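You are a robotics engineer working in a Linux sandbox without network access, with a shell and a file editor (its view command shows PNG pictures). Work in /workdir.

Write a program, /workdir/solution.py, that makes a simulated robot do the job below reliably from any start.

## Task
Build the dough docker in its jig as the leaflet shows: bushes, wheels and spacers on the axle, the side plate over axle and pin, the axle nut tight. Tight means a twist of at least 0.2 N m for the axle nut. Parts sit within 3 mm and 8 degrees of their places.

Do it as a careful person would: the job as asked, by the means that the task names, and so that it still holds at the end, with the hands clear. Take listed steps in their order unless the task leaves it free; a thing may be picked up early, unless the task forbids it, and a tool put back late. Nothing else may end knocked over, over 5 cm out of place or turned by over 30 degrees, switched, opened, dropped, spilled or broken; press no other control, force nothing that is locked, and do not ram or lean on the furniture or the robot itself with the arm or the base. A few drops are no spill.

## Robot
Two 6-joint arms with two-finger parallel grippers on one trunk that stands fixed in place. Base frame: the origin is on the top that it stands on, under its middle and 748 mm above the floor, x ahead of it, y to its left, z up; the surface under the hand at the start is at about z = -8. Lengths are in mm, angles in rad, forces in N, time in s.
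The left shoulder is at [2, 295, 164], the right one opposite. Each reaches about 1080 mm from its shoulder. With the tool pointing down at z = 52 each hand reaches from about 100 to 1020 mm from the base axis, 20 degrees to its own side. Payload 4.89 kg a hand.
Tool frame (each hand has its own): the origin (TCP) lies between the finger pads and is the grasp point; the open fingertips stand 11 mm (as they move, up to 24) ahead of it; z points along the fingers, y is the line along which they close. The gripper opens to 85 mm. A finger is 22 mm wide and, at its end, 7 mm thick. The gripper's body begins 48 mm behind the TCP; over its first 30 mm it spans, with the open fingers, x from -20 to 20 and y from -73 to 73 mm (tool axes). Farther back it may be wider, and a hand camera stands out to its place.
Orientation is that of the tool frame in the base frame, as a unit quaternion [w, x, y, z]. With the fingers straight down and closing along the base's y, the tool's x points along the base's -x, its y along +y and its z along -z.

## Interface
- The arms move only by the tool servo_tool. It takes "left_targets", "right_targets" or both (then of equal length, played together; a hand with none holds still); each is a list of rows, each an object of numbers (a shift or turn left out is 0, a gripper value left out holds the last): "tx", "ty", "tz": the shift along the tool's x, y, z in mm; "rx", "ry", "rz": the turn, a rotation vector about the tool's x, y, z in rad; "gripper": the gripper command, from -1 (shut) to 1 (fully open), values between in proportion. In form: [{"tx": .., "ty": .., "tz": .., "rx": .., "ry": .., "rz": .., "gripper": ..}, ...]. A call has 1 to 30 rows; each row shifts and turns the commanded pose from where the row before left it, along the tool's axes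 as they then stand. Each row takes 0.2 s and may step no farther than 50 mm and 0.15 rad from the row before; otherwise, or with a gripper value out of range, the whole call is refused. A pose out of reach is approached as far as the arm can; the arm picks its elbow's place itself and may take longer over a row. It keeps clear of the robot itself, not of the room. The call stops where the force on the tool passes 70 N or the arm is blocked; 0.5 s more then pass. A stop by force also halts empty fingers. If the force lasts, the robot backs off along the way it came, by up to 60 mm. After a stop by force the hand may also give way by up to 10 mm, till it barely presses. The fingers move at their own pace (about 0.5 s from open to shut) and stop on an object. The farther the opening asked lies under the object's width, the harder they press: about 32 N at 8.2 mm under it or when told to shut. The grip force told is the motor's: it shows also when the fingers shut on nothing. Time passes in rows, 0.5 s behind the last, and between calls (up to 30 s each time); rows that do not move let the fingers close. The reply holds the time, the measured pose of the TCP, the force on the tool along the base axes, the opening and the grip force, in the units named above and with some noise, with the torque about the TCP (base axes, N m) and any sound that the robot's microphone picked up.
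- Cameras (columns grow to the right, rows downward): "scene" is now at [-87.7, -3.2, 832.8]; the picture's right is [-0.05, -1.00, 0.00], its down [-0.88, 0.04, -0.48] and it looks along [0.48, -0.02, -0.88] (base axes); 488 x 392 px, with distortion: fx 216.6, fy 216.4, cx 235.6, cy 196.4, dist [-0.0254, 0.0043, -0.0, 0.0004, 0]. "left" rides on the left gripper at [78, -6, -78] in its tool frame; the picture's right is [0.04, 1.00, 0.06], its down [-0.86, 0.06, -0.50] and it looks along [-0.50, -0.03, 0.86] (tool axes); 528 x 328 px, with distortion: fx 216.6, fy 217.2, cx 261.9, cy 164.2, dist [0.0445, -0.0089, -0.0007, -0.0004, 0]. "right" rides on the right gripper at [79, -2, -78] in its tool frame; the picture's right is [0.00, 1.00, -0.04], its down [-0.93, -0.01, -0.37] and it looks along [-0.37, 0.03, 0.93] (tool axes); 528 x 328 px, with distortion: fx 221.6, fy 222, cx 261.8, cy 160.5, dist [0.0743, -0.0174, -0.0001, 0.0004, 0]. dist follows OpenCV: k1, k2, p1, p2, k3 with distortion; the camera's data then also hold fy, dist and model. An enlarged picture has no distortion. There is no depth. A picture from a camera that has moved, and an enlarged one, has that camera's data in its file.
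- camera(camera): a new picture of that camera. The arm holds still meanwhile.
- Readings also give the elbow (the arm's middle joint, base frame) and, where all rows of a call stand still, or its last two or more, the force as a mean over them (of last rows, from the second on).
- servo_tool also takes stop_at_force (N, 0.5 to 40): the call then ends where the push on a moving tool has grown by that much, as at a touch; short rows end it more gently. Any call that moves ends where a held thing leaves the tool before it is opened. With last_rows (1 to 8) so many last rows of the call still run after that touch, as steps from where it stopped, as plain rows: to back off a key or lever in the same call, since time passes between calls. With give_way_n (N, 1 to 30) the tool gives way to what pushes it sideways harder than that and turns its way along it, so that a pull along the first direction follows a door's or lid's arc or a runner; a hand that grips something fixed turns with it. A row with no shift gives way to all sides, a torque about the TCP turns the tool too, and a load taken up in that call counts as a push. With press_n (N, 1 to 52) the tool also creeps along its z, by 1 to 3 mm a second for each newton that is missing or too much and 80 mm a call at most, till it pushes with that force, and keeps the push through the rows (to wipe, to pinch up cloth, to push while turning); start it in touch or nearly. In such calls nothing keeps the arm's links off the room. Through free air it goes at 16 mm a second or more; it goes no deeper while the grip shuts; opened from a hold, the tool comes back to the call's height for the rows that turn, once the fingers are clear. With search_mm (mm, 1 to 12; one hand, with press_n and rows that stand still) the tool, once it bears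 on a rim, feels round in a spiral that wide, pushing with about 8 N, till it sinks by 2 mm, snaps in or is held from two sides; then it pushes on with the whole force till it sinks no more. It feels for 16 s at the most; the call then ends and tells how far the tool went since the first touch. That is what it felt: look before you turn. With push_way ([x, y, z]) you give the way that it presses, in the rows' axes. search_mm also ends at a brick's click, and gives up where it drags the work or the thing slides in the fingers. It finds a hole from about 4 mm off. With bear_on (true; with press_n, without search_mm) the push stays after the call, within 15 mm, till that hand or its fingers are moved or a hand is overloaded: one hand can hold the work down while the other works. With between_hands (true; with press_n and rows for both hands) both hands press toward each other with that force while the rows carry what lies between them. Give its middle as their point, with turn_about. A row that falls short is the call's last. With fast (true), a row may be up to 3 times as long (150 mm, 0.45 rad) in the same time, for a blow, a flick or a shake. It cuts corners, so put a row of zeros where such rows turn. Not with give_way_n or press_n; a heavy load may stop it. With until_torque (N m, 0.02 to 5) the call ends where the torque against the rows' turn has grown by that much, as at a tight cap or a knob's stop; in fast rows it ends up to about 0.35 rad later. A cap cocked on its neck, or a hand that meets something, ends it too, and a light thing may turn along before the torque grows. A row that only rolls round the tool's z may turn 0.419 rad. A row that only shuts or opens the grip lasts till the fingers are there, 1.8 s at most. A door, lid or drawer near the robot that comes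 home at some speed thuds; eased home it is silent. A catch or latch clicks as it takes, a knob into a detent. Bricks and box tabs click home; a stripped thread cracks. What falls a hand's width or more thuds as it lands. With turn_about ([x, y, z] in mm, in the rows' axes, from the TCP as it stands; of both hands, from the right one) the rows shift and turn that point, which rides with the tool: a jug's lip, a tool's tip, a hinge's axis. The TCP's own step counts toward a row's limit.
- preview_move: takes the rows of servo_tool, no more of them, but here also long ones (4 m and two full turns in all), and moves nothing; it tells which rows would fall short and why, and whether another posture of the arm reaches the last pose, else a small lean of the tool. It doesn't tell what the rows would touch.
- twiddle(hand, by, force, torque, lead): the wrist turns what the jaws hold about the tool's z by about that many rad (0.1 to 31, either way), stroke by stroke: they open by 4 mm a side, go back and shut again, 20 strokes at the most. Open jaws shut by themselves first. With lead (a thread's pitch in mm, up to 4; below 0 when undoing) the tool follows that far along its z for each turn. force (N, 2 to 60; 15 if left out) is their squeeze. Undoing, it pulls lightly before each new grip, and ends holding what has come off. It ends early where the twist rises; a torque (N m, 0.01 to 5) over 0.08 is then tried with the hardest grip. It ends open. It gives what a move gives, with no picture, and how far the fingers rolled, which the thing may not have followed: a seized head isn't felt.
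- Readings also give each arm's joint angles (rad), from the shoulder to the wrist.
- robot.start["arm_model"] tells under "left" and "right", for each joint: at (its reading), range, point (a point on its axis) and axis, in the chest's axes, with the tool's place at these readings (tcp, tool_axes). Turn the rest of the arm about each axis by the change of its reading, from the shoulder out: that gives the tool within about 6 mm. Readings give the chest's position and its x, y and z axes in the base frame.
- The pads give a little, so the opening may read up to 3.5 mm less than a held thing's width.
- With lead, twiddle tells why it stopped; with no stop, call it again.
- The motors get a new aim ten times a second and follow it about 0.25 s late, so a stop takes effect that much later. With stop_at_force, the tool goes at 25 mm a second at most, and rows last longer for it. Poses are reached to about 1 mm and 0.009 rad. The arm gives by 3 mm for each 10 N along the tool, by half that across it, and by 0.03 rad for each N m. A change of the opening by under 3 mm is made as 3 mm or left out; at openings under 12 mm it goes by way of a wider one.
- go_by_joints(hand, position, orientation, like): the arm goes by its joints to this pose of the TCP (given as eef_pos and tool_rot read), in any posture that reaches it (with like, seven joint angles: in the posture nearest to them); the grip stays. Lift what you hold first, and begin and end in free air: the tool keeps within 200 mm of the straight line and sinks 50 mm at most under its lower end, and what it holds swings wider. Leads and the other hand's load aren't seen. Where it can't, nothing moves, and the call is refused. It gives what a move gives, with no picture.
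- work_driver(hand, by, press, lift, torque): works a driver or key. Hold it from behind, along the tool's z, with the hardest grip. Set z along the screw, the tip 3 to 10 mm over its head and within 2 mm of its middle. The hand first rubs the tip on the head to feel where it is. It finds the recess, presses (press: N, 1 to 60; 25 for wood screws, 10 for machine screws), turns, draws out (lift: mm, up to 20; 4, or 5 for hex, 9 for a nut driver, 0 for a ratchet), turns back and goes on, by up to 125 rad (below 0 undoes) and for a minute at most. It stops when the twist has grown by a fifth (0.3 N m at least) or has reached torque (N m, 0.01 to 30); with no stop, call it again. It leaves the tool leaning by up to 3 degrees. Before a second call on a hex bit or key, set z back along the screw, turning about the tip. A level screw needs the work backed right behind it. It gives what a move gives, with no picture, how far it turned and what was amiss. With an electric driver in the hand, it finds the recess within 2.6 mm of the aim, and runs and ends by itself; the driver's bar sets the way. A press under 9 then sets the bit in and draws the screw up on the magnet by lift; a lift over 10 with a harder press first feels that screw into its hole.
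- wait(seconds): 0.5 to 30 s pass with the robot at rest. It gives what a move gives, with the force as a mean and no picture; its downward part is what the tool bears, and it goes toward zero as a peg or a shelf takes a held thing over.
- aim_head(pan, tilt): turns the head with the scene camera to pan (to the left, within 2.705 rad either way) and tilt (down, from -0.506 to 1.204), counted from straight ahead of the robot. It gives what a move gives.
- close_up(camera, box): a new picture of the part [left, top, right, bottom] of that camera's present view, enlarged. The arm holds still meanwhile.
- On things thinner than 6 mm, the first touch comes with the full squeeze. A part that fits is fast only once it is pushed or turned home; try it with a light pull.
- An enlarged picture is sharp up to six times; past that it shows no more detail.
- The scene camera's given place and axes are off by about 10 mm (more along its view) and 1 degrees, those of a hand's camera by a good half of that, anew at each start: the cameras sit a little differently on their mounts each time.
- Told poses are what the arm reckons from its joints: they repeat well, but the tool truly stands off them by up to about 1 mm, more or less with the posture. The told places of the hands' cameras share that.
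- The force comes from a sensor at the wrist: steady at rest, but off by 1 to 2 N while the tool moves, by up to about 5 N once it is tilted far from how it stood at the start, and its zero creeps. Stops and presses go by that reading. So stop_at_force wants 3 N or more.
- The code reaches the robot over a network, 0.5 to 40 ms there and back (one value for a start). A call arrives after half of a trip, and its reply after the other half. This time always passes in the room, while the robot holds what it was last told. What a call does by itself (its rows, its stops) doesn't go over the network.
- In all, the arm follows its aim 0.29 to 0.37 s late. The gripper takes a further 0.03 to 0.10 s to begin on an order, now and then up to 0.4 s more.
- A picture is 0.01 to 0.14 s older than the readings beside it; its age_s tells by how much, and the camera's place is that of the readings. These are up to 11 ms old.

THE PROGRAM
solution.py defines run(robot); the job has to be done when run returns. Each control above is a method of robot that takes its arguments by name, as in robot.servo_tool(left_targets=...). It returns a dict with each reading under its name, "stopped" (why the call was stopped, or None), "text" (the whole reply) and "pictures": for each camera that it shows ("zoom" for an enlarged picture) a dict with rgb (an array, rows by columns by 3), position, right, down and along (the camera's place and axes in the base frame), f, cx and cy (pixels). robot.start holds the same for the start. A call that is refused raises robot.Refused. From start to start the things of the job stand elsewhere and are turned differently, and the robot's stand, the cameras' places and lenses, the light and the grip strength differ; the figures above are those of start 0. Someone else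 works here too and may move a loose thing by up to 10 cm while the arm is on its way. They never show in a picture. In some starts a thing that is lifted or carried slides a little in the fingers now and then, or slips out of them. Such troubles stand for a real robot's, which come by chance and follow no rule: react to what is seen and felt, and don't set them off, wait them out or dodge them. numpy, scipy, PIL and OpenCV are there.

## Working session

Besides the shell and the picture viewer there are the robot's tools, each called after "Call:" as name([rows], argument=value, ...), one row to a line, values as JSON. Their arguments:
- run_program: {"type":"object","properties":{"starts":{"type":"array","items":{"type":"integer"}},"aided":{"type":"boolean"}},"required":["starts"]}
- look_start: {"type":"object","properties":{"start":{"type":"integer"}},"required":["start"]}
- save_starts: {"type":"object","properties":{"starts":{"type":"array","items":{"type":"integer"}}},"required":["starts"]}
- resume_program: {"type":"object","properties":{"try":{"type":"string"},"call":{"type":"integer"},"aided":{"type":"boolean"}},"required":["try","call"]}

Start 0 reads:
t: 0.0
left_eef_pos: [559.7, 39.4, 310.8]
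left_tool_rot: [0.0, 0.001, 1.0, 0.0]
left_ft_force: [0.0, 0.0, 0.0]
left_wrist_torque: [0.0, 0.0, 0.0]
left_finger_gap: 85.0
left_grasp_force: 0.0
left_joint angles: [0.436, 0.291, 0.0, 1.326, 1.618, 1.571, 0.435]
left_elbow: [167.9, 362.0, 571.0]
right_eef_pos: [446.5, -339.3, 383.5]
right_tool_rot: [0.0, 0.0, 1.0, 0.0]
right_ft_force: [0.0, 0.0, 0.0]
right_wrist_torque: [0.0, 0.0, 0.0]
right_finger_gap: 85.0
right_grasp_force: 0.0
right_joint angles: [-0.14, -0.279, 0.0, 1.714, 1.436, 1.571, -0.14]
right_elbow: [-55.1, -396.9, 573.0]
chest position: [0.1, 0.1, 164.1]
chest axes: [[1.0, -0.0004, 0.0], [0.0004, 1.0, 0.0], [0.0, 0.0, 1.0]]
head pan, tilt: [-0.045, 1.07]
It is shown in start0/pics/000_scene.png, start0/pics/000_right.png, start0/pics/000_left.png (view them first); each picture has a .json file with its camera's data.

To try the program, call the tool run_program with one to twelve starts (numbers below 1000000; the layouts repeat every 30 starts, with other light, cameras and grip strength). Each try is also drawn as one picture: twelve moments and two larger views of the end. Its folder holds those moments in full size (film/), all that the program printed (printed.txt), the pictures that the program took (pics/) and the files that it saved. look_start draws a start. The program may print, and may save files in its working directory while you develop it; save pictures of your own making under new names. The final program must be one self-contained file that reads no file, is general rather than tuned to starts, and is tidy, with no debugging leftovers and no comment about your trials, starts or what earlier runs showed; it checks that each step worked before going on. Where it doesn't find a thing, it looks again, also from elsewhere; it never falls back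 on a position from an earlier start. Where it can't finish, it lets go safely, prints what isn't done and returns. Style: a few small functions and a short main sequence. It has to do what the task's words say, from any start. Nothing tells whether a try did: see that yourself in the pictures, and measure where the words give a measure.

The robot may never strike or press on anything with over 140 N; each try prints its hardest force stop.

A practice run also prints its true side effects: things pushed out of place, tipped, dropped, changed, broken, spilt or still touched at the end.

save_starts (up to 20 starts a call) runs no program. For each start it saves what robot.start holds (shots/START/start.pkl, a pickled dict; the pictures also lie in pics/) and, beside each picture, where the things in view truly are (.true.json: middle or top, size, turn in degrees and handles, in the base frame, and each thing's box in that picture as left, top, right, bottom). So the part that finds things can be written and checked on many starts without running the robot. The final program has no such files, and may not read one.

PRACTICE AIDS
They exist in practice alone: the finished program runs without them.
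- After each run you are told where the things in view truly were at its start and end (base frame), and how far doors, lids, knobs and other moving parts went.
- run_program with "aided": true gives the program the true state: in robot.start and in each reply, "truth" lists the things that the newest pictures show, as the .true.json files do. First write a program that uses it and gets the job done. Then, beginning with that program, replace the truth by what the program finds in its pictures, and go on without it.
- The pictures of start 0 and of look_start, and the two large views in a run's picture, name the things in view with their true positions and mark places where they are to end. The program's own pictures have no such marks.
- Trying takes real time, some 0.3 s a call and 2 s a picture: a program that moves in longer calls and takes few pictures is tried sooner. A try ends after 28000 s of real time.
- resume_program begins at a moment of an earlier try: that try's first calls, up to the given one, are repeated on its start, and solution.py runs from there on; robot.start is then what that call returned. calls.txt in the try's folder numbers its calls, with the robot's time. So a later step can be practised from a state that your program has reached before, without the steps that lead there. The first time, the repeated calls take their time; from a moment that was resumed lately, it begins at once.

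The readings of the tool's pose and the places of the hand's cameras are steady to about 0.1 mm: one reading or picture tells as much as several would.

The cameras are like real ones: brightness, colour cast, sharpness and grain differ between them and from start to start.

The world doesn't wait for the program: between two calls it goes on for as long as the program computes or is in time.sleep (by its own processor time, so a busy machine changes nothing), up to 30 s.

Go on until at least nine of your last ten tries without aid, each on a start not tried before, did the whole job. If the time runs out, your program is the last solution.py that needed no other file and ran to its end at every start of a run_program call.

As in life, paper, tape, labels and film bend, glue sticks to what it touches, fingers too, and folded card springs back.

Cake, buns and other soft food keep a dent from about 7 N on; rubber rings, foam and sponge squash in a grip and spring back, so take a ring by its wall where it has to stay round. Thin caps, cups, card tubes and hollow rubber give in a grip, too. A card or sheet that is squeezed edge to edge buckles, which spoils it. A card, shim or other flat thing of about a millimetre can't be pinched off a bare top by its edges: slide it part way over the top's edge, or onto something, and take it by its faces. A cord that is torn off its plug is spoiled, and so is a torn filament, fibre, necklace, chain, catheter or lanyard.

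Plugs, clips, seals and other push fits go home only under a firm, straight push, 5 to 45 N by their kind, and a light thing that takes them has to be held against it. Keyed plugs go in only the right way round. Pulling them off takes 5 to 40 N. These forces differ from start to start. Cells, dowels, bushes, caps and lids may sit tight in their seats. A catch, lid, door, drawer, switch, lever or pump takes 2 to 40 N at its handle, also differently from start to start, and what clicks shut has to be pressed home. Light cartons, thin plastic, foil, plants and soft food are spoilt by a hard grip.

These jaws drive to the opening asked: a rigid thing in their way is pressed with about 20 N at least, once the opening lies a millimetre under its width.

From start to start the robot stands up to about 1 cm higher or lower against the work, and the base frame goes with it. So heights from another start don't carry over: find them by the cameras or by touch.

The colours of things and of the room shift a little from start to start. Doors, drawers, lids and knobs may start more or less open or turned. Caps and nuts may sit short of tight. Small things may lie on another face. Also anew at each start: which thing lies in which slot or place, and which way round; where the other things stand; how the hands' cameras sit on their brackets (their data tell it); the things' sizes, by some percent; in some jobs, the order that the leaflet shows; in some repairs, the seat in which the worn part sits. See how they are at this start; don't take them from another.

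```bash
cd /workdir; ls -laR . | head -50; for f in start0/pics/*.json; do echo $f; cat $f; echo; done; nproc; free -g; python3 -c "import cv2,scipy,numpy;print(cv2.__version__,scipy.__version__,numpy.__version__)"
```

```text
.:
total 16
drwxr-xr-x  4 agent agent 4096 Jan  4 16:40 .
drwxr-xr-x 22 root  root  4096 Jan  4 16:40 ..
drwxr-xr-x  2 agent agent 4096 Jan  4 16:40 pics
drwxr-xr-x  3 agent agent 4096 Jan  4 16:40 start0

./pics:
total 8
drwxr-xr-x 2 agent agent 4096 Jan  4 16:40 .
drwxr-xr-x 4 agent agent 4096 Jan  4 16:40 ..

./start0:
total 12
drwxr-xr-x 3 agent agent 4096 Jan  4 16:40 .
drwxr-xr-x 4 agent agent 4096 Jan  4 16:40 ..
drwxr-xr-x 2 agent agent 4096 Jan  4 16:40 pics

./start0/pics:
total 832
drwxr-xr-x 2 agent agent   4096 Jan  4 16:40 .
drwxr-xr-x 3 agent agent   4096 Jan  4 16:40 ..
-rw-r--r-- 1 agent agent    275 Jan  1  1970 000_left.json
-rw-r--r-- 1 agent agent 241303 Jan  1  1970 000_left.png
-rw-r--r-- 1 agent agent    275 Jan  1  1970 000_right.json
-rw-r--r-- 1 agent agent 249431 Jan  1  1970 000_right.png
-rw-r--r-- 1 agent agent    269 Jan  1  1970 000_scene.json
-rw-r--r-- 1 agent agent 339023 Jan  1  1970 000_scene.png
start0/pics/000_left.json
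{"position": [481.1, 32.6, 387.4], "right": [-0.0373, 0.9976, -0.0599], "down": [0.8641, 0.0622, 0.4995], "along": [0.5019, -0.0332, -0.8643], "f": 216.6, "cx": 261.9, "cy": 164.2, "fy": 217.2, "dist": [0.0445, -0.0089, -0.0007, -0.0004, 0], "model": "radial", "age_s": 0.04}
start0/pics/000_right.json
{"position": [367.0, -341.5, 461.6], "right": [-0.0006, 0.9994, 0.0353], "down": [0.9294, -0.0125, 0.369], "along": [0.3692, 0.0331, -0.9288], "f": 221.6, "cx": 261.8, "cy": 160.5, "fy": 222.0, "dist": [0.0743, -0.0174, -0.0001, 0.0004, 0], "model": "radial", "age_s": 0.042}
start0/pics/000_scene.json
{"position": [-87.7, -3.2, 832.8], "right": [-0.0453, -0.999, 0.0], "down": [-0.876, 0.0397, -0.4807], "along": [0.4802, -0.0218, -0.8769], "f": 216.6, "cx": 235.6, "cy": 196.4, "fy": 216.4, "dist": [-0.0254, 0.0043, -0.0, 0.0004, 0], "model": "radial", "age_s": 0.041}
2
               total        used        free      shared  buff/cache   available
Mem:               3           0           3           0           0           3
Swap:              0           0           0
4.12.0 1.16.1 2.3.5
```

View /workdir/start0/pics/000_scene.png

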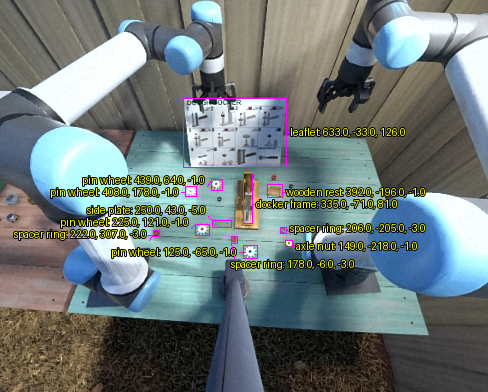

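View /workdir/start0/pics/000_right.png

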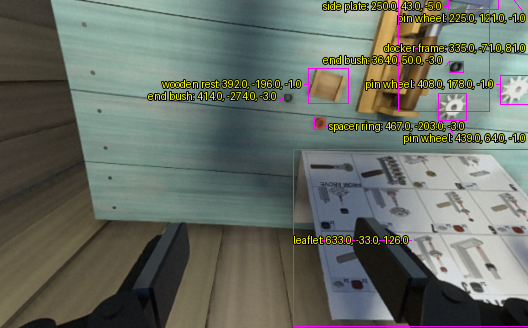

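View /workdir/start0/pics/000_left.png

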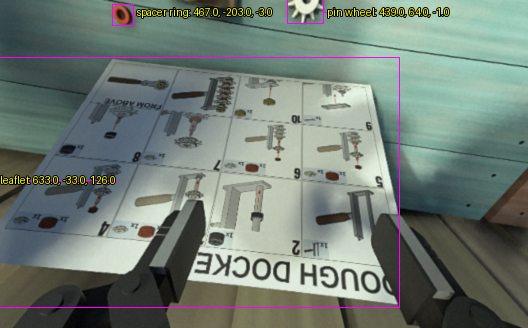

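Call:
save_starts(starts=[0,1,2,3,4,5,6,7,8,9,10,11])

```text
shots/0: start.pkl, pics/000_scene.true.json, pics/000_right.true.json, pics/000_left.true.json
shots/1: start.pkl, pics/000_scene.true.json, pics/000_right.true.json, pics/000_left.true.json
shots/2: start.pkl, pics/000_scene.true.json, pics/000_right.true.json, pics/000_left.true.json
shots/3: start.pkl, pics/000_scene.true.json, pics/000_right.true.json, pics/000_left.true.json
shots/4: start.pkl, pics/000_scene.true.json, pics/000_right.true.json, pics/000_left.true.json
shots/5: start.pkl, pics/000_scene.true.json, pics/000_right.true.json, pics/000_left.true.json
shots/6: start.pkl, pics/000_scene.true.json, pics/000_right.true.json, pics/000_left.true.json
shots/7: start.pkl, pics/000_scene.true.json, pics/000_right.true.json, pics/000_left.true.json
shots/8: start.pkl, 
shots/9: start.pkl, pics/000_scene.true.json, pics/000_right.true.json, pics/000_left.true.json
shots/10: start.pkl, pics/000_scene.true.json, pics/000_right.true.json, pics/000_left.true.json
shots/11: start.pkl, pics/000_scene.true.json, pics/000_right.true.json, pics/000_left.true.json
```

```bash
cd /workdir; ls -R shots/0; for f in shots/0/pics/*.true.json; do echo $f; cat $f; echo; done; python3 -c "
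import pickle
d=pickle.load(open('shots/0/start.pkl','rb'))
for k,v in d.items():
    if k=='pictures':
        for c,p in v.items(): print(c,{a:(b.shape if a=='rgb' else b) for a,b in p.items()})
    else: print(k,repr(v))
"
```

```text
shots/0:
pics
start.pkl

shots/0/pics:
000_left.json
000_left.png
000_left.true.json
000_right.json
000_right.png
000_right.true.json
000_scene.json
000_scene.png
000_scene.true.json
shots/0/pics/000_left.true.json
{"time_s": 0.0, "things": [{"name": "end bush", "centre": [414.0, -274.0, -3.0], "size": [18.0, 17.0, 10.0], "yaw": -53.0, "tilt": 0, "foot_top_z": [-8.0, 2.0]}, {"name": "pin wheel", "centre": [125.0, -65.0, -1.0], "size": [53.0, 51.0, 14.0], "yaw": -32.0, "tilt": 0, "foot_top_z": [-8.0, 6.0]}, {"name": "spacer ring", "centre": [178.0, -6.0, -3.0], "size": [23.0, 22.0, 10.0], "yaw": -53.0, "tilt": 0, "foot_top_z": [-8.0, 2.0]}, {"name": "pin wheel", "centre": [408.0, 178.0, -1.0], "size": [53.0, 51.0, 14.0], "yaw": 2.0, "tilt": 0, "foot_top_z": [-8.0, 6.0]}, {"name": "spacer ring", "centre": [222.0, 307.0, -3.0], "size": [23.0, 22.0, 10.0], "yaw": 155.0, "tilt": 0, "foot_top_z": [-8.0, 2.0]}, {"name": "spacer ring", "centre": [206.0, -205.0, -3.0], "size": [23.0, 22.0, 10.0], "yaw": -18.0, "tilt": 0, "foot_top_z": [-8.0, 2.0]}, {"name": "pin wheel", "centre": [225.0, 121.0, -1.0], "size": [53.0, 51.0, 14.0], "yaw": 129.0, "tilt": 0, "foot_top_z": [-8.0, 6.0]}, {"name": "spacer ring", "centre": [467.0, -203.0, -3.0], "size": [23.0, 22.0, 10.0], "yaw": -11.0, "tilt": 0, "foot_top_z": [-8.0, 2.0], "box": [112, 4, 133, 25]}, {"name": "pin wheel", "centre": [439.0, 64.0, -1.0], "size": [53.0, 51.0, 14.0], "yaw": 104.0, "tilt": 0, "foot_top_z": [-8.0, 6.0], "box": [287, -2, 323, 23]}, {"name": "end bush", "centre": [364.0, 50.0, -3.0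], "size": [18.0, 17.0, 10.0], "yaw": 175.0, "tilt": 0, "foot_top_z": [-8.0, 2.0]}, {"name": "side plate", "centre": [250.0, 43.0, -5.0], "size": [75.0, 25.0, 5.0], "yaw": -99.0, "tilt": 0, "foot_top_z": [-8.0, -3.0]}, {"name": "axle nut", "centre": [149.0, -218.0, -1.0], "size": [25.0, 24.0, 14.0], "yaw": -153.0, "tilt": 0, "foot_top_z": [-8.0, 7.0]}, {"name": "leaflet", "centre": [633.0, -33.0, 126.0], "size": [423.0, 194.0, 267.0], "yaw": -93.0, "tilt": 0, "foot_top_z": [-8.0, 260.0], "box": [-11, 57, 399, 307]}, {"name": "docker frame", "centre": [335.0, -71.0, 81.0], "size": [25.0, 193.0, 146.0], "yaw": -96.0, "tilt": 0, "foot_top_z": [8.0, 154.0]}, {"name": "wooden rest", "centre": [392.0, -196.0, -1.0], "size": [65.0, 50.0, 13.0], "yaw": -104.0, "tilt": 0, "foot_top_z": [-8.0, 6.0]}]}
shots/0/pics/000_right.true.json
{"time_s": 0.0, "things": [{"name": "end bush", "centre": [414.0, -274.0, -3.0], "size": [18.0, 17.0, 10.0], "yaw": -53.0, "tilt": 0, "foot_top_z": [-8.0, 2.0], "box": [283, 93, 293, 103]}, {"name": "pin wheel", "centre": [125.0, -65.0, -1.0], "size": [53.0, 51.0, 14.0], "yaw": -32.0, "tilt": 0, "foot_top_z": [-8.0, 6.0]}, {"name": "spacer ring", "centre": [178.0, -6.0, -3.0], "size": [23.0, 22.0, 10.0], "yaw": -53.0, "tilt": 0, "foot_top_z": [-8.0, 2.0]}, {"name": "pin wheel", "centre": [408.0, 178.0, -1.0], "size": [53.0, 51.0, 14.0], "yaw": 2.0, "tilt": 0, "foot_top_z": [-8.0, 6.0], "box": [500, 75, 530, 104]}, {"name": "spacer ring", "centre": [222.0, 307.0, -3.0], "size": [23.0, 22.0, 10.0], "yaw": 155.0, "tilt": 0, "foot_top_z": [-8.0, 2.0]}, {"name": "spacer ring", "centre": [206.0, -205.0, -3.0], "size": [23.0, 22.0, 10.0], "yaw": -18.0, "tilt": 0, "foot_top_z": [-8.0, 2.0]}, {"name": "pin wheel", "centre": [225.0, 121.0, -1.0], "size": [53.0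, 51.0, 14.0], "yaw": 129.0, "tilt": 0, "foot_top_z": [-8.0, 6.0], "box": [510, -16, 537, -5]}, {"name": "spacer ring", "centre": [467.0, -203.0, -3.0], "size": [23.0, 22.0, 10.0], "yaw": -11.0, "tilt": 0, "foot_top_z": [-8.0, 2.0], "box": [314, 117, 325, 129]}, {"name": "pin wheel", "centre": [439.0, 64.0, -1.0], "size": [53.0, 51.0, 14.0], "yaw": 104.0, "tilt": 0, "foot_top_z": [-8.0, 6.0], "box": [438, 93, 466, 120]}, {"name": "end bush", "centre": [364.0, 50.0, -3.0], "size": [18.0, 17.0, 10.0], "yaw": 175.0, "tilt": 0, "foot_top_z": [-8.0, 2.0], "box": [449, 61, 463, 72]}, {"name": "side plate", "centre": [250.0, 43.0, -5.0], "size": [75.0, 25.0, 5.0], "yaw": -99.0, "tilt": 0, "foot_top_z": [-8.0, -3.0], "box": [448, -15, 498, 9]}, {"name": "axle nut", "centre": [149.0, -218.0, -1.0], "size": [25.0, 24.0, 14.0], "yaw": -153.0, "tilt": 0, "foot_top_z": [-8.0, 7.0]}, {"name": "leaflet", "centre": [633.0, -33.0, 126.0], "size": [423.0, 194.0, 267.0], "yaw": -93.0, "tilt": 0, "foot_top_z": [-8.0, 260.0], "box": [293, 149, 544, 326]}, {"name": "docker frame", "centre": [335.0, -71.0, 81.0], "size": [25.0, 193.0, 146.0], "yaw": -96.0, "tilt": 0, "foot_top_z": [8.0, 154.0], "box": [398, -14, 489, 111]}, {"name": "wooden rest", "centre": [392.0, -196.0, -1.0], "size": [65.0, 50.0, 13.0], "yaw": -104.0, "tilt": 0, "foot_top_z": [-8.0, 6.0], "box": [308, 68, 348, 103]}]}
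shots/0/pics/000_scene.true.json
{"time_s": 0.0, "things": [{"name": "end bush", "centre": [414.0, -274.0, -3.0], "size": [18.0, 17.0, 10.0], "yaw": -53.0, "tilt": 0, "foot_top_z": [-8.0, 2.0]}, {"name": "pin wheel", "centre": [125.0, -65.0, -1.0], "size": [53.0, 51.0, 14.0], "yaw": -32.0, "tilt": 0, "foot_top_z": [-8.0, 6.0], "box": [243, 245, 257, 258]}, {"name": "spacer ring", "centre": [178.0, -6.0, -3.0], "size": [23.0, 22.0, 10.0], "yaw": -53.0, "tilt": 0, "foot_top_z": [-8.0, 2.0], "box": [231, 236, 237, 243]}, {"name": "pin wheel", "centre": [408.0, 178.0, -1.0], "size": [53.0, 51.0, 14.0], "yaw": 2.0, "tilt": 0, "foot_top_z": [-8.0, 6.0], "box": [185, 186, 196, 196]}, {"name": "spacer ring", "centre": [222.0, 307.0, -3.0], "size": [23.0, 22.0, 10.0], "yaw": 155.0, "tilt": 0, "foot_top_z": [-8.0, 2.0], "box": [153, 230, 159, 236]}, {"name": "spacer ring", "centre": [206.0, -205.0, -3.0], "size": [23.0, 22.0, 10.0], "yaw": -18.0, "tilt": 0, "foot_top_z": [-8.0, 2.0], "box": [280, 227, 286, 233]}, {"name": "pin wheel", "centre": [225.0, 121.0, -1.0], "size": [53.0, 51.0, 14.0], "yaw": 129.0, "tilt": 0, "foot_top_z": [-8.0, 6.0], "box": [195, 224, 209, 235]}, {"name": "spacer ring", "centre": [467.0, -203.0, -3.0], "size": [23.0, 22.0, 10.0], "yaw": -11.0, "tilt": 0, "foot_top_z": [-8.0, 2.0]}, {"name": "pin wheel", "centre": [439.0, 64.0, -1.0], "size": [53.0, 51.0, 14.0], "yaw": 104.0, "tilt": 0, "foot_top_z": [-8.0, 6.0], "box": [211, 179, 222, 190]}, {"name": "end bush", "centre": [364.0, 50.0, -3.0], "size": [18.0, 17.0, 10.0], "yaw": 175.0, "tilt": 0, "foot_top_z": [-8.0, 2.0]}, {"name": "side plate", "centre": [250.0, 43.0, -5.0], "size": [75.0, 25.0, 5.0], "yaw": -99.0, "tilt": 0, "foot_top_z": [-8.0, -3.0], "box": [212, 220, 231, 227]}, {"name": "axle nut",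 "centre": [149.0, -218.0, -1.0], "size": [25.0, 24.0, 14.0], "yaw": -153.0, "tilt": 0, "foot_top_z": [-8.0, 7.0], "box": [285, 240, 292, 247]}, {"name": "leaflet", "centre": [633.0, -33.0, 126.0], "size": [423.0, 194.0, 267.0], "yaw": -93.0, "tilt": 0, "foot_top_z": [-8.0, 260.0], "box": [183, 98, 286, 167]}, {"name": "docker frame", "centre": [335.0, -71.0, 81.0], "size": [25.0, 193.0, 146.0], "yaw": -96.0, "tilt": 0, "foot_top_z": [8.0, 154.0], "box": [243, 173, 252, 223]}, {"name": "wooden rest", "centre": [392.0, -196.0, -1.0], "size": [65.0, 50.0, 13.0], "yaw": -104.0, "tilt": 0, "foot_top_z": [-8.0, 6.0], "box": [267, 184, 282, 197]}]}
stopped None
text 't: 0.0\nleft_eef_pos: [559.7, 39.4, 310.8]\nleft_tool_rot: [0.0, 0.001, 1.0, 0.0]\nleft_ft_force: [0.0, 0.0, 0.0]\nleft_wrist_torque: [0.0, 0.0, 0.0]\nleft_finger_gap: 85.0\nleft_grasp_force: 0.0\nleft_joint angles: [0.436, 0.291, 0.0, 1.326, 1.618, 1.571, 0.435]\nleft_elbow: [167.9, 362.0, 571.0]\nright_eef_pos: [446.5, -339.3, 383.5]\nright_tool_rot: [0.0, 0.0, 1.0, 0.0]\nright_ft_force: [0.0, 0.0, 0.0]\nright_wrist_torque: [0.0, 0.0, 0.0]\nright_finger_gap: 85.0\nright_grasp_force: 0.0\nright_joint angles: [-0.14, -0.279, 0.0, 1.714, 1.436, 1.571, -0.14]\nright_elbow: [-55.1, -396.9, 573.0]\nchest position: [0.1, 0.1, 164.1]\nchest axes: [[1.0, -0.0004, 0.0], [0.0004, 1.0, 0.0], [0.0, 0.0, 1.0]]\nhead pan, tilt: [-0.045, 1.07]'
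t 0.0
left_eef_pos [559.7, 39.4, 310.8]
left_tool_rot [0.0, 0.001, 1.0, 0.0]
left_ft_force [0.0, 0.0, 0.0]
left_wrist_torque [0.0, 0.0, 0.0]
left_finger_gap 85.0
left_grasp_force 0.0
left_joint angles [0.436, 0.291, 0.0, 1.326, 1.618, 1.571, 0.435]
left_elbow [167.9, 362.0, 571.0]
right_eef_pos [446.5, -339.3, 383.5]
right_tool_rot [0.0, 0.0, 1.0, 0.0]
right_ft_force [0.0, 0.0, 0.0]
right_wrist_torque [0.0, 0.0, 0.0]
right_finger_gap 85.0
right_grasp_force 0.0
right_joint angles [-0.14, -0.279, 0.0, 1.714, 1.436, 1.571, -0.14]
right_elbow [-55.1, -396.9, 573.0]
chest position [0.1, 0.1, 164.1]
chest axes [[1.0, -0.0004, 0.0], [0.0004, 1.0, 0.0], [0.0, 0.0, 1.0]]
head pan, tilt [-0.045, 1.07]
scene {'position': array([-87.7,  -3.2, 832.8]), 'right': array([-0.0453, -0.999 ,  0.    ]), 'down': array([-0.876 ,  0.0397, -0.4807]), 'along': array([ 0.4802, -0.0218, -0.8769]), 'f': 216.6, 'cx': 235.6, 'cy': 196.4, 'fy': 216.4, 'dist': array([-0.0254,  0.0043, -0.    ,  0.0004,  0.    ]), 'model': 'radial', 'age_s': 0.041, 'rgb': (392, 488, 3)}
right {'position': array([ 367. , -341.5,  461.6]), 'right': array([-6.000e-04,  9.994e-01,  3.530e-02]), 'down': array([ 0.9294, -0.0125,  0.369 ]), 'along': array([ 0.3692,  0.0331, -0.9288]), 'f': 221.6, 'cx': 261.8, 'cy': 160.5, 'fy': 222.0, 'dist': array([ 0.0743, -0.0174, -0.0001,  0.0004,  0.    ]), 'model': 'radial', 'age_s': 0.042, 'rgb': (328, 528, 3)}
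left {'position': array([481.1,  32.6, 387.4]), 'right': array([-0.0373,  0.9976, -0.0599]), 'down': array([0.8641, 0.0622, 0.4995]), 'along': array([ 0.5019, -0.0332, -0.8643]), 'f': 216.6, 'cx': 261.9, 'cy': 164.2, 'fy': 217.2, 'dist': array([ 0.0445, -0.0089, -0.0007, -0.0004,  0.    ]), 'model': 'radial', 'age_s': 0.04, 'rgb': (328, 528, 3)}
arm_model {'left': {'at': [0.43563, 0.29112, 0.0, 1.32662, 1.61775, 1.57132, 0.43494], 'range': [[-2.96706, 2.96706], [-1.65806, 1.95477], [0.0, 0.0], [0.03491, 2.86234], [-1.15192, 4.76475], [-2.96706, 2.96706], [-3.05433, 3.05433]], 'point': [[60.0, 420.0, 0.0], [1.8, 294.9, 0.0], [1.8, 294.9, 0.0], [167.6, 362.2, 407.2], [522.6, 196.9, 388.8], [469.0, 81.8, 388.8], [559.7, 39.7, 288.8]], 'axis': [[0.0, 0.0, -1.0], [0.422, 0.9066, 0.0], [0.0, 0.0, 0.0], [0.422, 0.9066, 0.0], [-0.422, -0.9066, 0.0], [0.9066, -0.422, -0.0001], [-0.0002, -0.0005, 1.0]], 'slides': [False, False, False, False, False, False, False], 'tcp': [559.7, 39.7, 146.7], 'tool_axes': [[-1.0, 0.0007, -0.0002], [0.0007, 1.0, 0.0005], [0.0002, 0.0005, -1.0]]}, 'right': {'at': [-0.13963, -0.27855, 0.0, 1.71374, 1.43588, 1.57115, -0.13945], 'range': [[-2.96706, 2.96706], [-1.65806, 1.95477], [0.0, 0.0], [0.03491, 2.86234], [-1.15192, 4.76475], [-2.96706, 2.96706], [-3.05433, 3.05433]], 'point': [[60.0, -420.0, 0.0], [79.2, -283.3, 0.0], [79.2, -283.3, 0.0], [-54.7, -396.8, 408.7], [329.9, -450.9, 461.6], [347.6, -325.1, 461.6], [446.6, -339.1, 361.7]], 'axis': [[0.0, 0.0, 1.0], [0.1393, 0.9903, 0.0], [0.0, 0.0, 0.0], [0.1393, 0.9903, 0.0], [-0.1393, -0.9903, 0.0], [-0.9903, 0.1393, -0.0006], [0.0006, -0.0005, -1.0]], 'slides': [False, False, False, False, False, False, False], 'tcp': [446.7, -339.2, 219.7], 'tool_axes': [[-1.0, 0.0002, -0.0006], [0.0002, 1.0, -0.0005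], [0.0006, -0.0005, -1.0]]}}
```

```bash
cd /workdir; cat > solution.py <<'EOF'
import numpy as np
def run(robot):
    for box in ([180,92,292,172],[183,98,240,138],[230,98,287,138],[183,130,240,170],[230,130,287,170],[215,165,295,235],[180,170,250,245]):
        r=robot.close_up(camera='scene',box=box)
        print(r['text']); print({k:(v.shape if k=='rgb' else v) for k,v in r['pictures']['zoom'].items()})
    for box in ([0,50,200,200],[200,50,400,200],[0,150,200,300],[200,150,400,300]):
        r=robot.close_up(camera='left',box=box)
        print(r['text']); print({k:(v.shape if k=='rgb' else v) for k,v in r['pictures']['zoom'].items()})
    r=robot.close_up(camera='right',box=[280,0,480,140])
    print(r.keys())
    print(r.get('truth'))
EOF
python3 - <<'EOF'
import json,glob
for s in range(12):
    try: d=json.load(open(f'/workdir/shots/{s}/pics/000_scene.true.json'))
    except Exception as e: print(s,e); continue
    print('start',s)
    for t in d['things']: print('  ',t['name'],t['centre'],t['size'],t['yaw'],t['tilt'],t['foot_top_z'],{k:v for k,v in t.items() if k not in ('name','centre','size','yaw','tilt','foot_top_z','box')} or '')
EOF
ls -R shots/8
```

```text
start 0
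   end bush [414.0, -274.0, -3.0] [18.0, 17.0, 10.0] -53.0 0 [-8.0, 2.0] 
   pin wheel [125.0, -65.0, -1.0] [53.0, 51.0, 14.0] -32.0 0 [-8.0, 6.0] 
   spacer ring [178.0, -6.0, -3.0] [23.0, 22.0, 10.0] -53.0 0 [-8.0, 2.0] 
   pin wheel [408.0, 178.0, -1.0] [53.0, 51.0, 14.0] 2.0 0 [-8.0, 6.0] 
   spacer ring [222.0, 307.0, -3.0] [23.0, 22.0, 10.0] 155.0 0 [-8.0, 2.0] 
   spacer ring [206.0, -205.0, -3.0] [23.0, 22.0, 10.0] -18.0 0 [-8.0, 2.0] 
   pin wheel [225.0, 121.0, -1.0] [53.0, 51.0, 14.0] 129.0 0 [-8.0, 6.0] 
   spacer ring [467.0, -203.0, -3.0] [23.0, 22.0, 10.0] -11.0 0 [-8.0, 2.0] 
   pin wheel [439.0, 64.0, -1.0] [53.0, 51.0, 14.0] 104.0 0 [-8.0, 6.0] 
   end bush [364.0, 50.0, -3.0] [18.0, 17.0, 10.0] 175.0 0 [-8.0, 2.0] 
   side plate [250.0, 43.0, -5.0] [75.0, 25.0, 5.0] -99.0 0 [-8.0, -3.0] 
   axle nut [149.0, -218.0, -1.0] [25.0, 24.0, 14.0] -153.0 0 [-8.0, 7.0] 
   leaflet [633.0, -33.0, 126.0] [423.0, 194.0, 267.0] -93.0 0 [-8.0, 260.0] 
   docker frame [335.0, -71.0, 81.0] [25.0, 193.0, 146.0] -96.0 0 [8.0, 154.0] 
   wooden rest [392.0, -196.0, -1.0] [65.0, 50.0, 13.0] -104.0 0 [-8.0, 6.0] 
start 1
   pin wheel [383.0, 175.0, 5.0] [53.0, 51.0, 13.0] -147.0 0 [-2.0, 11.0] 
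   spacer ring [201.0, -41.0, 3.0] [23.0, 22.0, 10.0] -176.0 0 [-2.0, 7.0] 
   pin wheel [249.0, -151.0, 5.0] [53.0, 51.0, 13.0] 42.0 0 [-2.0, 11.0] 
   spacer ring [459.0, -432.0, 3.0] [23.0, 22.0, 10.0] -49.0 0 [-2.0, 7.0] 
   pin wheel [95.0, 165.0, 5.0] [53.0, 51.0, 13.0] 80.0 0 [-2.0, 11.0] 
   spacer ring [352.0, -157.0, 3.0] [23.0, 22.0, 10.0] -138.0 0 [-2.0, 7.0] 
   pin wheel [243.0, 337.0, 5.0] [53.0, 51.0, 13.0] -177.0 0 [-2.0, 11.0] 
   spacer ring [216.0, 21.0, 3.0] [23.0, 22.0, 10.0] -57.0 0 [-2.0, 7.0] 
   pin wheel [321.0, 53.0, 5.0] [53.0, 51.0, 13.0] -175.0 0 [-2.0, 11.0] 
   end bush [383.0, -432.0, 3.0] [18.0, 17.0, 10.0] -23.0 0 [-2.0, 7.0] 
   side plate [281.0, -391.0, 0.0] [75.0, 25.0, 5.0] 36.0 0 [-2.0, 3.0] 
   axle nut [233.0, -293.0, 5.0] [25.0, 24.0, 14.0] 6.0 0 [-2.0, 12.0] 
   docker frame [363.0, -62.0, 86.0] [25.0, 193.0, 145.0] -86.0 0 [13.0, 159.0] 
   leaflet [636.0, 2.0, 141.0] [453.0, 208.0, 286.0] -77.0 0 [-2.0, 284.0] 
   wooden rest [452.0, -226.0, 5.0] [71.0, 54.0, 14.0] -55.0 0 [-2.0, 12.0] 
start 2
   end bush [367.0, 293.0, 0.0] [18.0, 17.0, 10.0] -172.0 0 [-5.0, 5.0] 
   pin wheel [143.0, -170.0, 2.0] [52.0, 51.0, 13.0] 46.0 0 [-5.0, 9.0] 
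   spacer ring [299.0, -219.0, 0.0] [23.0, 22.0, 10.0] 138.0 0 [-5.0, 5.0] 
   pin wheel [437.0, 74.0, 2.0] [52.0, 51.0, 13.0] 151.0 0 [-5.0, 9.0] 
   spacer ring [310.0, 155.0, 0.0] [23.0, 22.0, 10.0] -115.0 0 [-5.0, 5.0] 
   pin wheel [258.0, -166.0, 2.0] [52.0, 51.0, 13.0] 85.0 0 [-5.0, 9.0] 
   spacer ring [16.0, -178.0, 0.0] [23.0, 22.0, 10.0] 123.0 0 [-5.0, 5.0] 
   pin wheel [326.0, -170.0, 2.0] [52.0, 51.0, 13.0] -109.0 0 [-5.0, 9.0] 
   spacer ring [185.0, -250.0, 0.0] [23.0, 22.0, 10.0] 173.0 0 [-5.0, 5.0] 
   pin wheel [382.0, 188.0, 2.0] [52.0, 51.0, 13.0] -115.0 0 [-5.0, 9.0] 
   side plate [221.0, 4.0, -2.0] [74.0, 25.0, 5.0] -157.0 0 [-5.0, 0.0] 
   axle nut [326.0, -307.0, 3.0] [25.0, 24.0, 14.0] -81.0 0 [-5.0, 10.0] 
   leaflet [616.0, -142.0, 119.0] [392.0, 180.0, 247.0] -99.0 0 [-5.0, 243.0] 
   docker frame [361.0, -92.0, 83.0] [25.0, 191.0, 144.0] -101.0 0 [11.0, 155.0] 
   wooden rest [393.0, -268.0, 3.0] [63.0, 48.0, 15.0] -47.0 0 [-5.0, 10.0] 
start 3
   end bush [514.0, -293.0, 0.0] [19.0, 18.0, 10.0] 47.0 0 [-4.0, 5.0] 
   pin wheel [347.0, 101.0, 2.0] [54.0, 52.0, 14.0] -38.0 0 [-4.0, 9.0] 
   spacer ring [281.0, -128.0, 0.0] [24.0, 22.0, 10.0] 85.0 0 [-4.0, 5.0] 
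   pin wheel [393.0, 36.0, 2.0] [54.0, 52.0, 14.0] -112.0 0 [-4.0, 9.0] 
   spacer ring [313.0, -230.0, 0.0] [24.0, 22.0, 10.0] 95.0 0 [-4.0, 5.0] 
   pin wheel [224.0, 118.0, 2.0] [54.0, 52.0, 14.0] 7.0 0 [-4.0, 9.0] 
   spacer ring [495.0, -168.0, 0.0] [24.0, 22.0, 10.0] 103.0 0 [-4.0, 5.0] 
   pin wheel [460.0, 142.0, 2.0] [54.0, 52.0, 14.0] -126.0 0 [-4.0, 9.0] 
   spacer ring [313.0, -170.0, 0.0] [24.0, 22.0, 10.0] 171.0 0 [-4.0, 5.0] 
   pin wheel [263.0, 258.0, 2.0] [54.0, 52.0, 14.0] -126.0 0 [-4.0, 9.0] 
   side plate [370.0, -407.0, -2.0] [77.0, 26.0, 5.0] 162.0 0 [-4.0, 0.0] 
   axle nut [205.0, -136.0, 3.0] [26.0, 24.0, 15.0] 159.0 0 [-4.0, 10.0] 
   wooden rest [420.0, -206.0, 3.0] [69.0, 53.0, 15.0] -76.0 180 [-4.0, 10.0] 
   docker frame [355.0, -61.0, 86.0] [26.0, 197.0, 149.0] -89.0 0 [11.0, 160.0] 
   leaflet [643.0, -6.0, 125.0] [411.0, 188.0, 259.0] -85.0 0 [-4.0, 255.0] 
start 4
   pin wheel [173.0, 48.0, 5.0] [54.0, 52.0, 14.0] 61.0 0 [-2.0, 12.0] 
   pin wheel [474.0, 31.0, 5.0] [54.0, 52.0, 14.0] 172.0 0 [-2.0, 12.0] 
   spacer ring [512.0, -335.0, 3.0] [23.0, 22.0, 10.0] 38.0 0 [-2.0, 8.0] 
   pin wheel [250.0, 220.0, 5.0] [54.0, 52.0, 14.0] -139.0 0 [-2.0, 12.0] 
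   spacer ring [437.0, -230.0, 3.0] [23.0, 22.0, 10.0] -74.0 0 [-2.0, 8.0] 
   pin wheel [499.0, 152.0, 5.0] [54.0, 52.0, 14.0] 171.0 0 [-2.0, 12.0] 
   spacer ring [289.0, -165.0, 3.0] [23.0, 22.0, 10.0] 114.0 0 [-2.0, 8.0] 
   pin wheel [396.0, 176.0, 5.0] [54.0, 52.0, 14.0] 135.0 0 [-2.0, 12.0] 
   side plate [189.0, 84.0, 0.0] [76.0, 25.0, 5.0] 165.0 0 [-2.0, 3.0] 
   axle nut [204.0, -120.0, 5.0] [25.0, 24.0, 15.0] -37.0 0 [-2.0, 13.0] 
   leaflet [664.0, 10.0, 139.0] [447.0, 205.0, 283.0] -101.0 0 [-2.0, 280.0] 
   docker frame [371.0, -47.0, 87.0] [25.0, 195.0, 147.0] -102.0 0 [14.0, 161.0] 
   wooden rest [373.0, -189.0, 5.0] [72.0, 55.0, 15.0] 59.0 180 [-2.0, 13.0] 
start 5
   end bush [83.0, -73.0, 0.0] [19.0, 18.0, 10.0] -143.0 0 [-5.0, 5.0] 
   pin wheel [168.0, 7.0, 2.0] [55.0, 53.0, 14.0] 102.0 0 [-5.0, 9.0] 
   spacer ring [-7.0, -247.0, 0.0] [24.0, 23.0, 10.0] -111.0 0 [-5.0, 5.0] 
   pin wheel [396.0, -227.0, 2.0] [55.0, 53.0, 14.0] 73.0 0 [-5.0, 9.0] 
   spacer ring [347.0, -335.0, 0.0] [24.0, 23.0, 10.0] 90.0 0 [-5.0, 5.0] 
   pin wheel [290.0, 64.0, 2.0] [55.0, 53.0, 14.0] -52.0 0 [-5.0, 9.0] 
   spacer ring [263.0, -145.0, 0.0] [24.0, 23.0, 10.0] 24.0 0 [-5.0, 5.0] 
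   pin wheel [194.0, 292.0, 2.0] [55.0, 53.0, 14.0] -145.0 0 [-5.0, 9.0] 
   pin wheel [279.0, 199.0, 2.0] [55.0, 53.0, 14.0] -2.0 0 [-5.0, 9.0] 
   end bush [112.0, -190.0, 0.0] [19.0, 18.0, 10.0] -91.0 0 [-5.0, 5.0] 
   side plate [212.0, -240.0, -3.0] [78.0, 26.0, 5.0] 0.0 0 [-5.0, 0.0] 
   axle nut [70.0, -125.0, 2.0] [26.0, 25.0, 15.0] -101.0 0 [-5.0, 10.0] 
   leaflet [555.0, -7.0, 131.0] [432.0, 198.0, 273.0] -91.0 0 [-5.0, 267.0] 
   docker frame [269.0, -80.0, 86.0] [26.0, 200.0, 151.0] -92.0 0 [11.0, 161.0] 
   wooden rest [305.0, -241.0, 2.0] [72.0, 55.0, 15.0] -92.0 0 [-5.0, 10.0] 
start 6
   pin wheel [72.0, 193.0, -1.0] [52.0, 50.0, 13.0] 173.0 0 [-8.0, 5.0] 
   spacer ring [342.0, 199.0, -3.0] [23.0, 22.0, 9.0] 80.0 0 [-8.0, 2.0] 
   pin wheel [212.0, -224.0, -1.0] [52.0, 50.0, 13.0] -65.0 0 [-8.0, 5.0] 
   spacer ring [170.0, -96.0, -3.0] [23.0, 22.0, 9.0] -78.0 0 [-8.0, 2.0] 
   pin wheel [253.0, 532.0, -1.0] [52.0, 50.0, 13.0] -138.0 0 [-8.0, 5.0] 
   spacer ring [161.0, 171.0, -3.0] [23.0, 22.0, 9.0] 116.0 0 [-8.0, 2.0] 
   pin wheel [359.0, 341.0, -1.0] [52.0, 50.0, 13.0] 84.0 0 [-8.0, 5.0] 
   pin wheel [342.0, -207.0, -1.0] [52.0, 50.0, 13.0] 173.0 0 [-8.0, 5.0] 
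   side plate [404.0, 212.0, -6.0] [74.0, 25.0, 5.0] -112.0 0 [-8.0, -3.0] 
   axle nut [211.0, 223.0, -1.0] [25.0, 23.0, 14.0] -163.0 0 [-8.0, 6.0] 
   leaflet [603.0, -43.0, 118.0] [398.0, 183.0, 252.0] -95.0 0 [-8.0, 244.0] 
   docker frame [351.0, 81.0, 78.0] [25.0, 189.0, 142.0] -104.0 0 [7.0, 150.0] 
   wooden rest [335.0, -70.0, -1.0] [65.0, 50.0, 14.0] -68.0 180 [-8.0, 6.0] 
start 7
   pin wheel [174.0, 104.0, 7.0] [55.0, 53.0, 14.0] -157.0 0 [0.0, 14.0] 
   spacer ring [284.0, -260.0, 5.0] [24.0, 23.0, 10.0] 62.0 0 [0.0, 10.0] 
   pin wheel [330.0, -185.0, 7.0] [55.0, 53.0, 14.0] 92.0 0 [0.0, 14.0] 
   spacer ring [447.0, -323.0, 5.0] [24.0, 23.0, 10.0] 51.0 0 [0.0, 10.0] 
   pin wheel [206.0, 213.0, 7.0] [55.0, 53.0, 14.0] -176.0 0 [0.0, 14.0] 
   spacer ring [127.0, -283.0, 5.0] [24.0, 23.0, 10.0] 165.0 0 [0.0, 10.0] 
   pin wheel [437.0, 281.0, 7.0] [55.0, 53.0, 14.0] -23.0 0 [0.0, 14.0] 
   pin wheel [384.0, 76.0, 7.0] [55.0, 53.0, 14.0] 128.0 0 [0.0, 14.0] 
   end bush [465.0, -74.0, 5.0] [19.0, 18.0, 10.0] 28.0 0 [0.0, 10.0] 
   side plate [297.0, -359.0, 2.0] [78.0, 26.0, 5.0] 160.0 0 [0.0, 5.0] 
   axle nut [365.0, -250.0, 7.0] [26.0, 25.0, 15.0] 119.0 0 [0.0, 15.0] 
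   leaflet [627.0, -74.0, 140.0] [442.0, 203.0, 279.0] -86.0 0 [0.0, 279.0] 
   docker frame [339.0, -21.0, 91.0] [26.0, 199.0, 150.0] -84.0 0 [16.0, 166.0] 
   wooden rest [453.0, -171.0, 24.0] [63.0, 48.0, 15.0] -79.0 90 [0.0, 48.0] 
8 [Errno 2] No such file or directory: '/workdir/shots/8/pics/000_scene.true.json'
start 9
   pin wheel [493.0, 28.0, 3.0] [53.0, 51.0, 13.0] 162.0 0 [-3.0, 10.0] 
   spacer ring [426.0, -296.0, 2.0] [23.0, 22.0, 10.0] 40.0 0 [-3.0, 6.0] 
   pin wheel [216.0, -50.0, 3.0] [53.0, 51.0, 13.0] 165.0 0 [-3.0, 10.0] 
   spacer ring [519.0, -91.0, 2.0] [23.0, 22.0, 10.0] 6.0 0 [-3.0, 6.0] 
   pin wheel [442.0, -154.0, 3.0] [53.0, 51.0, 13.0] 96.0 0 [-3.0, 10.0] 
   spacer ring [550.0, 155.0, 2.0] [23.0, 22.0, 10.0] -57.0 0 [-3.0, 6.0] 
   pin wheel [346.0, 259.0, 3.0] [53.0, 51.0, 13.0] -135.0 0 [-3.0, 10.0] 
   spacer ring [206.0, 224.0, 2.0] [23.0, 22.0, 10.0] -9.0 0 [-3.0, 6.0] 
   pin wheel [208.0, 82.0, 3.0] [53.0, 51.0, 13.0] 65.0 0 [-3.0, 10.0] 
   side plate [355.0, 65.0, -1.0] [75.0, 25.0, 5.0] 23.0 0 [-3.0, 2.0] 
   axle nut [475.0, -199.0, 4.0] [25.0, 24.0, 14.0] -139.0 0 [-3.0, 11.0] 
   docker frame [377.0, -59.0, 85.0] [25.0, 192.0, 145.0] -100.0 0 [12.0, 157.0] 
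   leaflet [670.0, -87.0, 138.0] [449.0, 206.0, 283.0] -104.0 0 [-3.0, 280.0] 
   wooden rest [329.0, -223.0, 4.0] [64.0, 49.0, 14.0] -127.0 0 [-3.0, 11.0] 
start 10
   end bush [494.0, -19.0, 4.0] [18.0, 17.0, 9.0] -88.0 0 [0.0, 9.0] 
   pin wheel [201.0, -159.0, 6.0] [52.0, 50.0, 13.0] -31.0 0 [0.0, 13.0] 
   spacer ring [240.0, 180.0, 4.0] [23.0, 22.0, 9.0] -39.0 0 [0.0, 9.0] 
   pin wheel [298.0, -81.0, 6.0] [52.0, 50.0, 13.0] -172.0 0 [0.0, 13.0] 
   spacer ring [348.0, 222.0, 4.0] [23.0, 22.0, 9.0] 130.0 0 [0.0, 9.0] 
   pin wheel [147.0, 324.0, 6.0] [52.0, 50.0, 13.0] -53.0 0 [0.0, 13.0] 
   spacer ring [389.0, -16.0, 4.0] [23.0, 22.0, 9.0] -5.0 0 [0.0, 9.0] 
   pin wheel [423.0, 232.0, 6.0] [52.0, 50.0, 13.0] 41.0 0 [0.0, 13.0] 
   spacer ring [383.0, -315.0, 4.0] [23.0, 22.0, 9.0] -149.0 0 [0.0, 9.0] 
   pin wheel [167.0, 193.0, 6.0] [52.0, 50.0, 13.0] 131.0 0 [0.0, 13.0] 
   end bush [358.0, -49.0, 4.0] [18.0, 17.0, 9.0] -125.0 0 [0.0, 9.0] 
   side plate [244.0, -108.0, 2.0] [74.0, 25.0, 5.0] 124.0 0 [0.0, 4.0] 
   axle nut [301.0, -178.0, 7.0] [25.0, 23.0, 14.0] 30.0 0 [0.0, 14.0] 
   leaflet [617.0, 187.0, 124.0] [394.0, 181.0, 249.0] -73.0 0 [0.0, 248.0] 
   docker frame [355.0, 65.0, 86.0] [25.0, 189.0, 142.0] -81.0 0 [15.0, 157.0] 
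   wooden rest [437.0, -129.0, 7.0] [67.0, 51.0, 14.0] -109.0 0 [0.0, 14.0] 
start 11
   pin wheel [94.0, 62.0, 2.0] [55.0, 53.0, 14.0] 127.0 0 [-5.0, 9.0] 
   spacer ring [415.0, 111.0, 0.0] [24.0, 23.0, 10.0] 57.0 0 [-5.0, 5.0] 
   pin wheel [134.0, 217.0, 2.0] [55.0, 53.0, 14.0] -122.0 0 [-5.0, 9.0] 
   spacer ring [118.0, -215.0, 0.0] [24.0, 23.0, 10.0] 139.0 0 [-5.0, 5.0] 
   pin wheel [427.0, 267.0, 2.0] [55.0, 53.0, 14.0] -36.0 0 [-5.0, 9.0] 
   spacer ring [485.0, -78.0, 0.0] [24.0, 23.0, 10.0] 70.0 0 [-5.0, 5.0] 
   pin wheel [364.0, 330.0, 2.0] [55.0, 53.0, 14.0] 25.0 0 [-5.0, 9.0] 
   pin wheel [315.0, 171.0, 2.0] [55.0, 53.0, 14.0] 61.0 0 [-5.0, 9.0] 
   side plate [344.0, 66.0, -2.0] [77.0, 26.0, 5.0] -176.0 0 [-5.0, 0.0] 
   axle nut [328.0, -167.0, 3.0] [26.0, 24.0, 15.0] 111.0 0 [-5.0, 10.0] 
   leaflet [638.0, 57.0, 119.0] [391.0, 179.0, 247.0] -84.0 0 [-5.0, 242.0] 
   wooden rest [414.0, -180.0, 2.0] [63.0, 49.0, 13.0] -85.0 0 [-5.0, 8.0] 
   docker frame [347.0, -5.0, 86.0] [26.0, 198.0, 150.0] -84.0 0 [11.0, 161.0] 
shots/8:
pics
start.pkl

shots/8/pics:
000_left.json
000_left.png
000_right.json
000_right.png
000_scene.json
000_scene.png
```

Call:
run_program(starts=[0], aided=true)

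```text
start 0: the program ran to its end; ended at 0 s after 12 calls; force stops 0; side effects: none; picture: runs/002_start0/film.png
truly, at the start (base frame, mm): end bush middle [414.0, -274.0, -3.0], turned -53.0 degrees; pin wheel middle [125.0, -65.0, -1.0], turned -32.0 degrees; spacer ring middle [178.0, -6.0, -3.0], turned -53.0 degrees; pin wheel middle [408.0, 178.0, -1.0], turned 2.0 degrees; spacer ring middle [222.0, 307.0, -3.0], turned 155.0 degrees; spacer ring middle [206.0, -205.0, -3.0], turned -18.0 degrees; pin wheel middle [225.0, 121.0, -1.0], turned 129.0 degrees; spacer ring middle [467.0, -203.0, -3.0], turned -11.0 degrees; pin wheel middle [439.0, 64.0, -1.0], turned 104.0 degrees; end bush middle [364.0, 50.0, -3.0], turned 175.0 degrees; side plate middle [250.0, 43.0, -5.0], turned -99.0 degrees; axle nut middle [149.0, -218.0, -1.0], turned -153.0 degrees; leaflet middle [633.0, -33.0, 126.0], turned -93.0 degrees; docker frame middle [335.0, -71.0, 81.0], turned -96.0 degrees; wooden rest middle [392.0, -196.0, -1.0], turned -104.0 degrees
truly, at the end (base frame, mm): end bush middle [414.0, -274.0, -3.0], turned -53.0 degrees; pin wheel middle [125.0, -65.0, -1.0], turned -32.0 degrees; spacer ring middle [178.0, -6.0, -3.0], turned -53.0 degrees; pin wheel middle [408.0, 178.0, -1.0], turned 2.0 degrees; spacer ring middle [222.0, 307.0, -3.0], turned 155.0 degrees; spacer ring middle [206.0, -205.0, -3.0], turned -18.0 degrees; pin wheel middle [225.0, 121.0, -1.0], turned 129.0 degrees; spacer ring middle [467.0, -203.0, -3.0], turned -11.0 degrees; pin wheel middle [439.0, 64.0, -1.0], turned 104.0 degrees; end bush middle [364.0, 50.0, -3.0], turned 175.0 degrees; side plate middle [250.0, 43.0, -5.0], turned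 -99.0 degrees; axle nut middle [149.0, -218.0, -1.0], turned -153.0 degrees; leaflet middle [633.0, -33.0, 126.0], turned -93.0 degrees; docker frame middle [335.0, -71.0, 81.0], turned -96.0 degrees; wooden rest middle [392.0, -196.0, -1.0], turned -104.0 degrees
': 578.0, 'cy': 31.3, 'age_s': 0.02, 'rgb': (328, 528, 3)}
2.23 times; it has an f, cx and cy of its own
{'position': array([481.2,  32.8, 387.4]), 'right': array([-0.0376,  0.9975, -0.0602]), 'down': array([0.864 , 0.0627, 0.4996]), 'along': array([ 0.5021, -0.0333, -0.8642]), 'f': 482.0, 'cx': 181.2, 'cy': 31.4, 'age_s': 0.027, 'rgb': (328, 528, 3)}
dict_keys(['stopped', 'text', '2.42 times; it has an f, cx and cy of its own', 'truth', 'pictures'])
[{'name': 'end bush', 'centre': [414.0, -274.0, -3.0], 'size': [18.0, 17.0, 10.0], 'yaw': -53.0, 'tilt': 0, 'foot_top_z': [-8.0, 2.0]}, {'name': 'pin wheel', 'centre': [125.0, -65.0, -1.0], 'size': [53.0, 51.0, 14.0], 'yaw': -32.0, 'tilt': 0, 'foot_top_z': [-8.0, 6.0]}, {'name': 'spacer ring', 'centre': [178.0, -6.0, -3.0], 'size': [23.0, 22.0, 10.0], 'yaw': -53.0, 'tilt': 0, 'foot_top_z': [-8.0, 2.0]}, {'name': 'pin wheel', 'centre': [408.0, 178.0, -1.0], 'size': [53.0, 51.0, 14.0], 'yaw': 2.0, 'tilt': 0, 'foot_top_z': [-8.0, 6.0]}, {'name': 'spacer ring', 'centre': [222.0, 307.0, -3.0], 'size': [23.0, 22.0, 10.0], 'yaw': 155.0, 'tilt': 0, 'foot_top_z': [-8.0, 2.0]}, {'name': 'spacer ring', 'centre': [206.0, -205.0, -3.0], 'size': [23.0, 22.0, 10.0], 'yaw': -18.0, 'tilt': 0, 'foot_top_z': [-8.0, 2.0]}, {'name': 'pin wheel', 'centre': [225.0, 121.0, -1.0], 'size': [53.0, 51.0, 14.0], 'yaw': 129.0, 'tilt': 0, 'foot_top_z': [-8.0, 6.0]}, {'name': 'spacer ring', 'centre': [467.0, -203.0, -3.0], 'size': [23.0, 22.0, 10.0], 'yaw': -11.0, 'tilt': 0, 'foot_top_z': [-8.0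, 2.0]}, {'name': 'pin wheel', 'centre': [439.0, 64.0, -1.0], 'size': [53.0, 51.0, 14.0], 'yaw': 104.0, 'tilt': 0, 'foot_top_z': [-8.0, 6.0]}, {'name': 'end bush', 'centre': [364.0, 50.0, -3.0], 'size': [18.0, 17.0, 10.0], 'yaw': 175.0, 'tilt': 0, 'foot_top_z': [-8.0, 2.0]}, {'name': 'side plate', 'centre': [250.0, 43.0, -5.0], 'size': [75.0, 25.0, 5.0], 'yaw': -99.0, 'tilt': 0, 'foot_top_z': [-8.0, -3.0]}, {'name': 'axle nut', 'centre': [149.0, -218.0, -1.0], 'size': [25.0, 24.0, 14.0], 'yaw': -153.0, 'tilt': 0, 'foot_top_z': [-8.0, 7.0]}, {'name': 'leaflet', 'centre': [633.0, -33.0, 126.0], 'size': [423.0, 194.0, 267.0], 'yaw': -93.0, 'tilt': 0, 'foot_top_z': [-8.0, 260.0]}, {'name': 'docker frame', 'centre': [335.0, -71.0, 81.0], 'size': [25.0, 193.0, 146.0], 'yaw': -96.0, 'tilt': 0, 'foot_top_z': [8.0, 154.0]}, {'name': 'wooden rest', 'centre': [392.0, -196.0, -1.0], 'size': [65.0, 50.0, 13.0], 'yaw': -104.0, 'tilt': 0, 'foot_top_z': [-8.0, 6.0]}]
```

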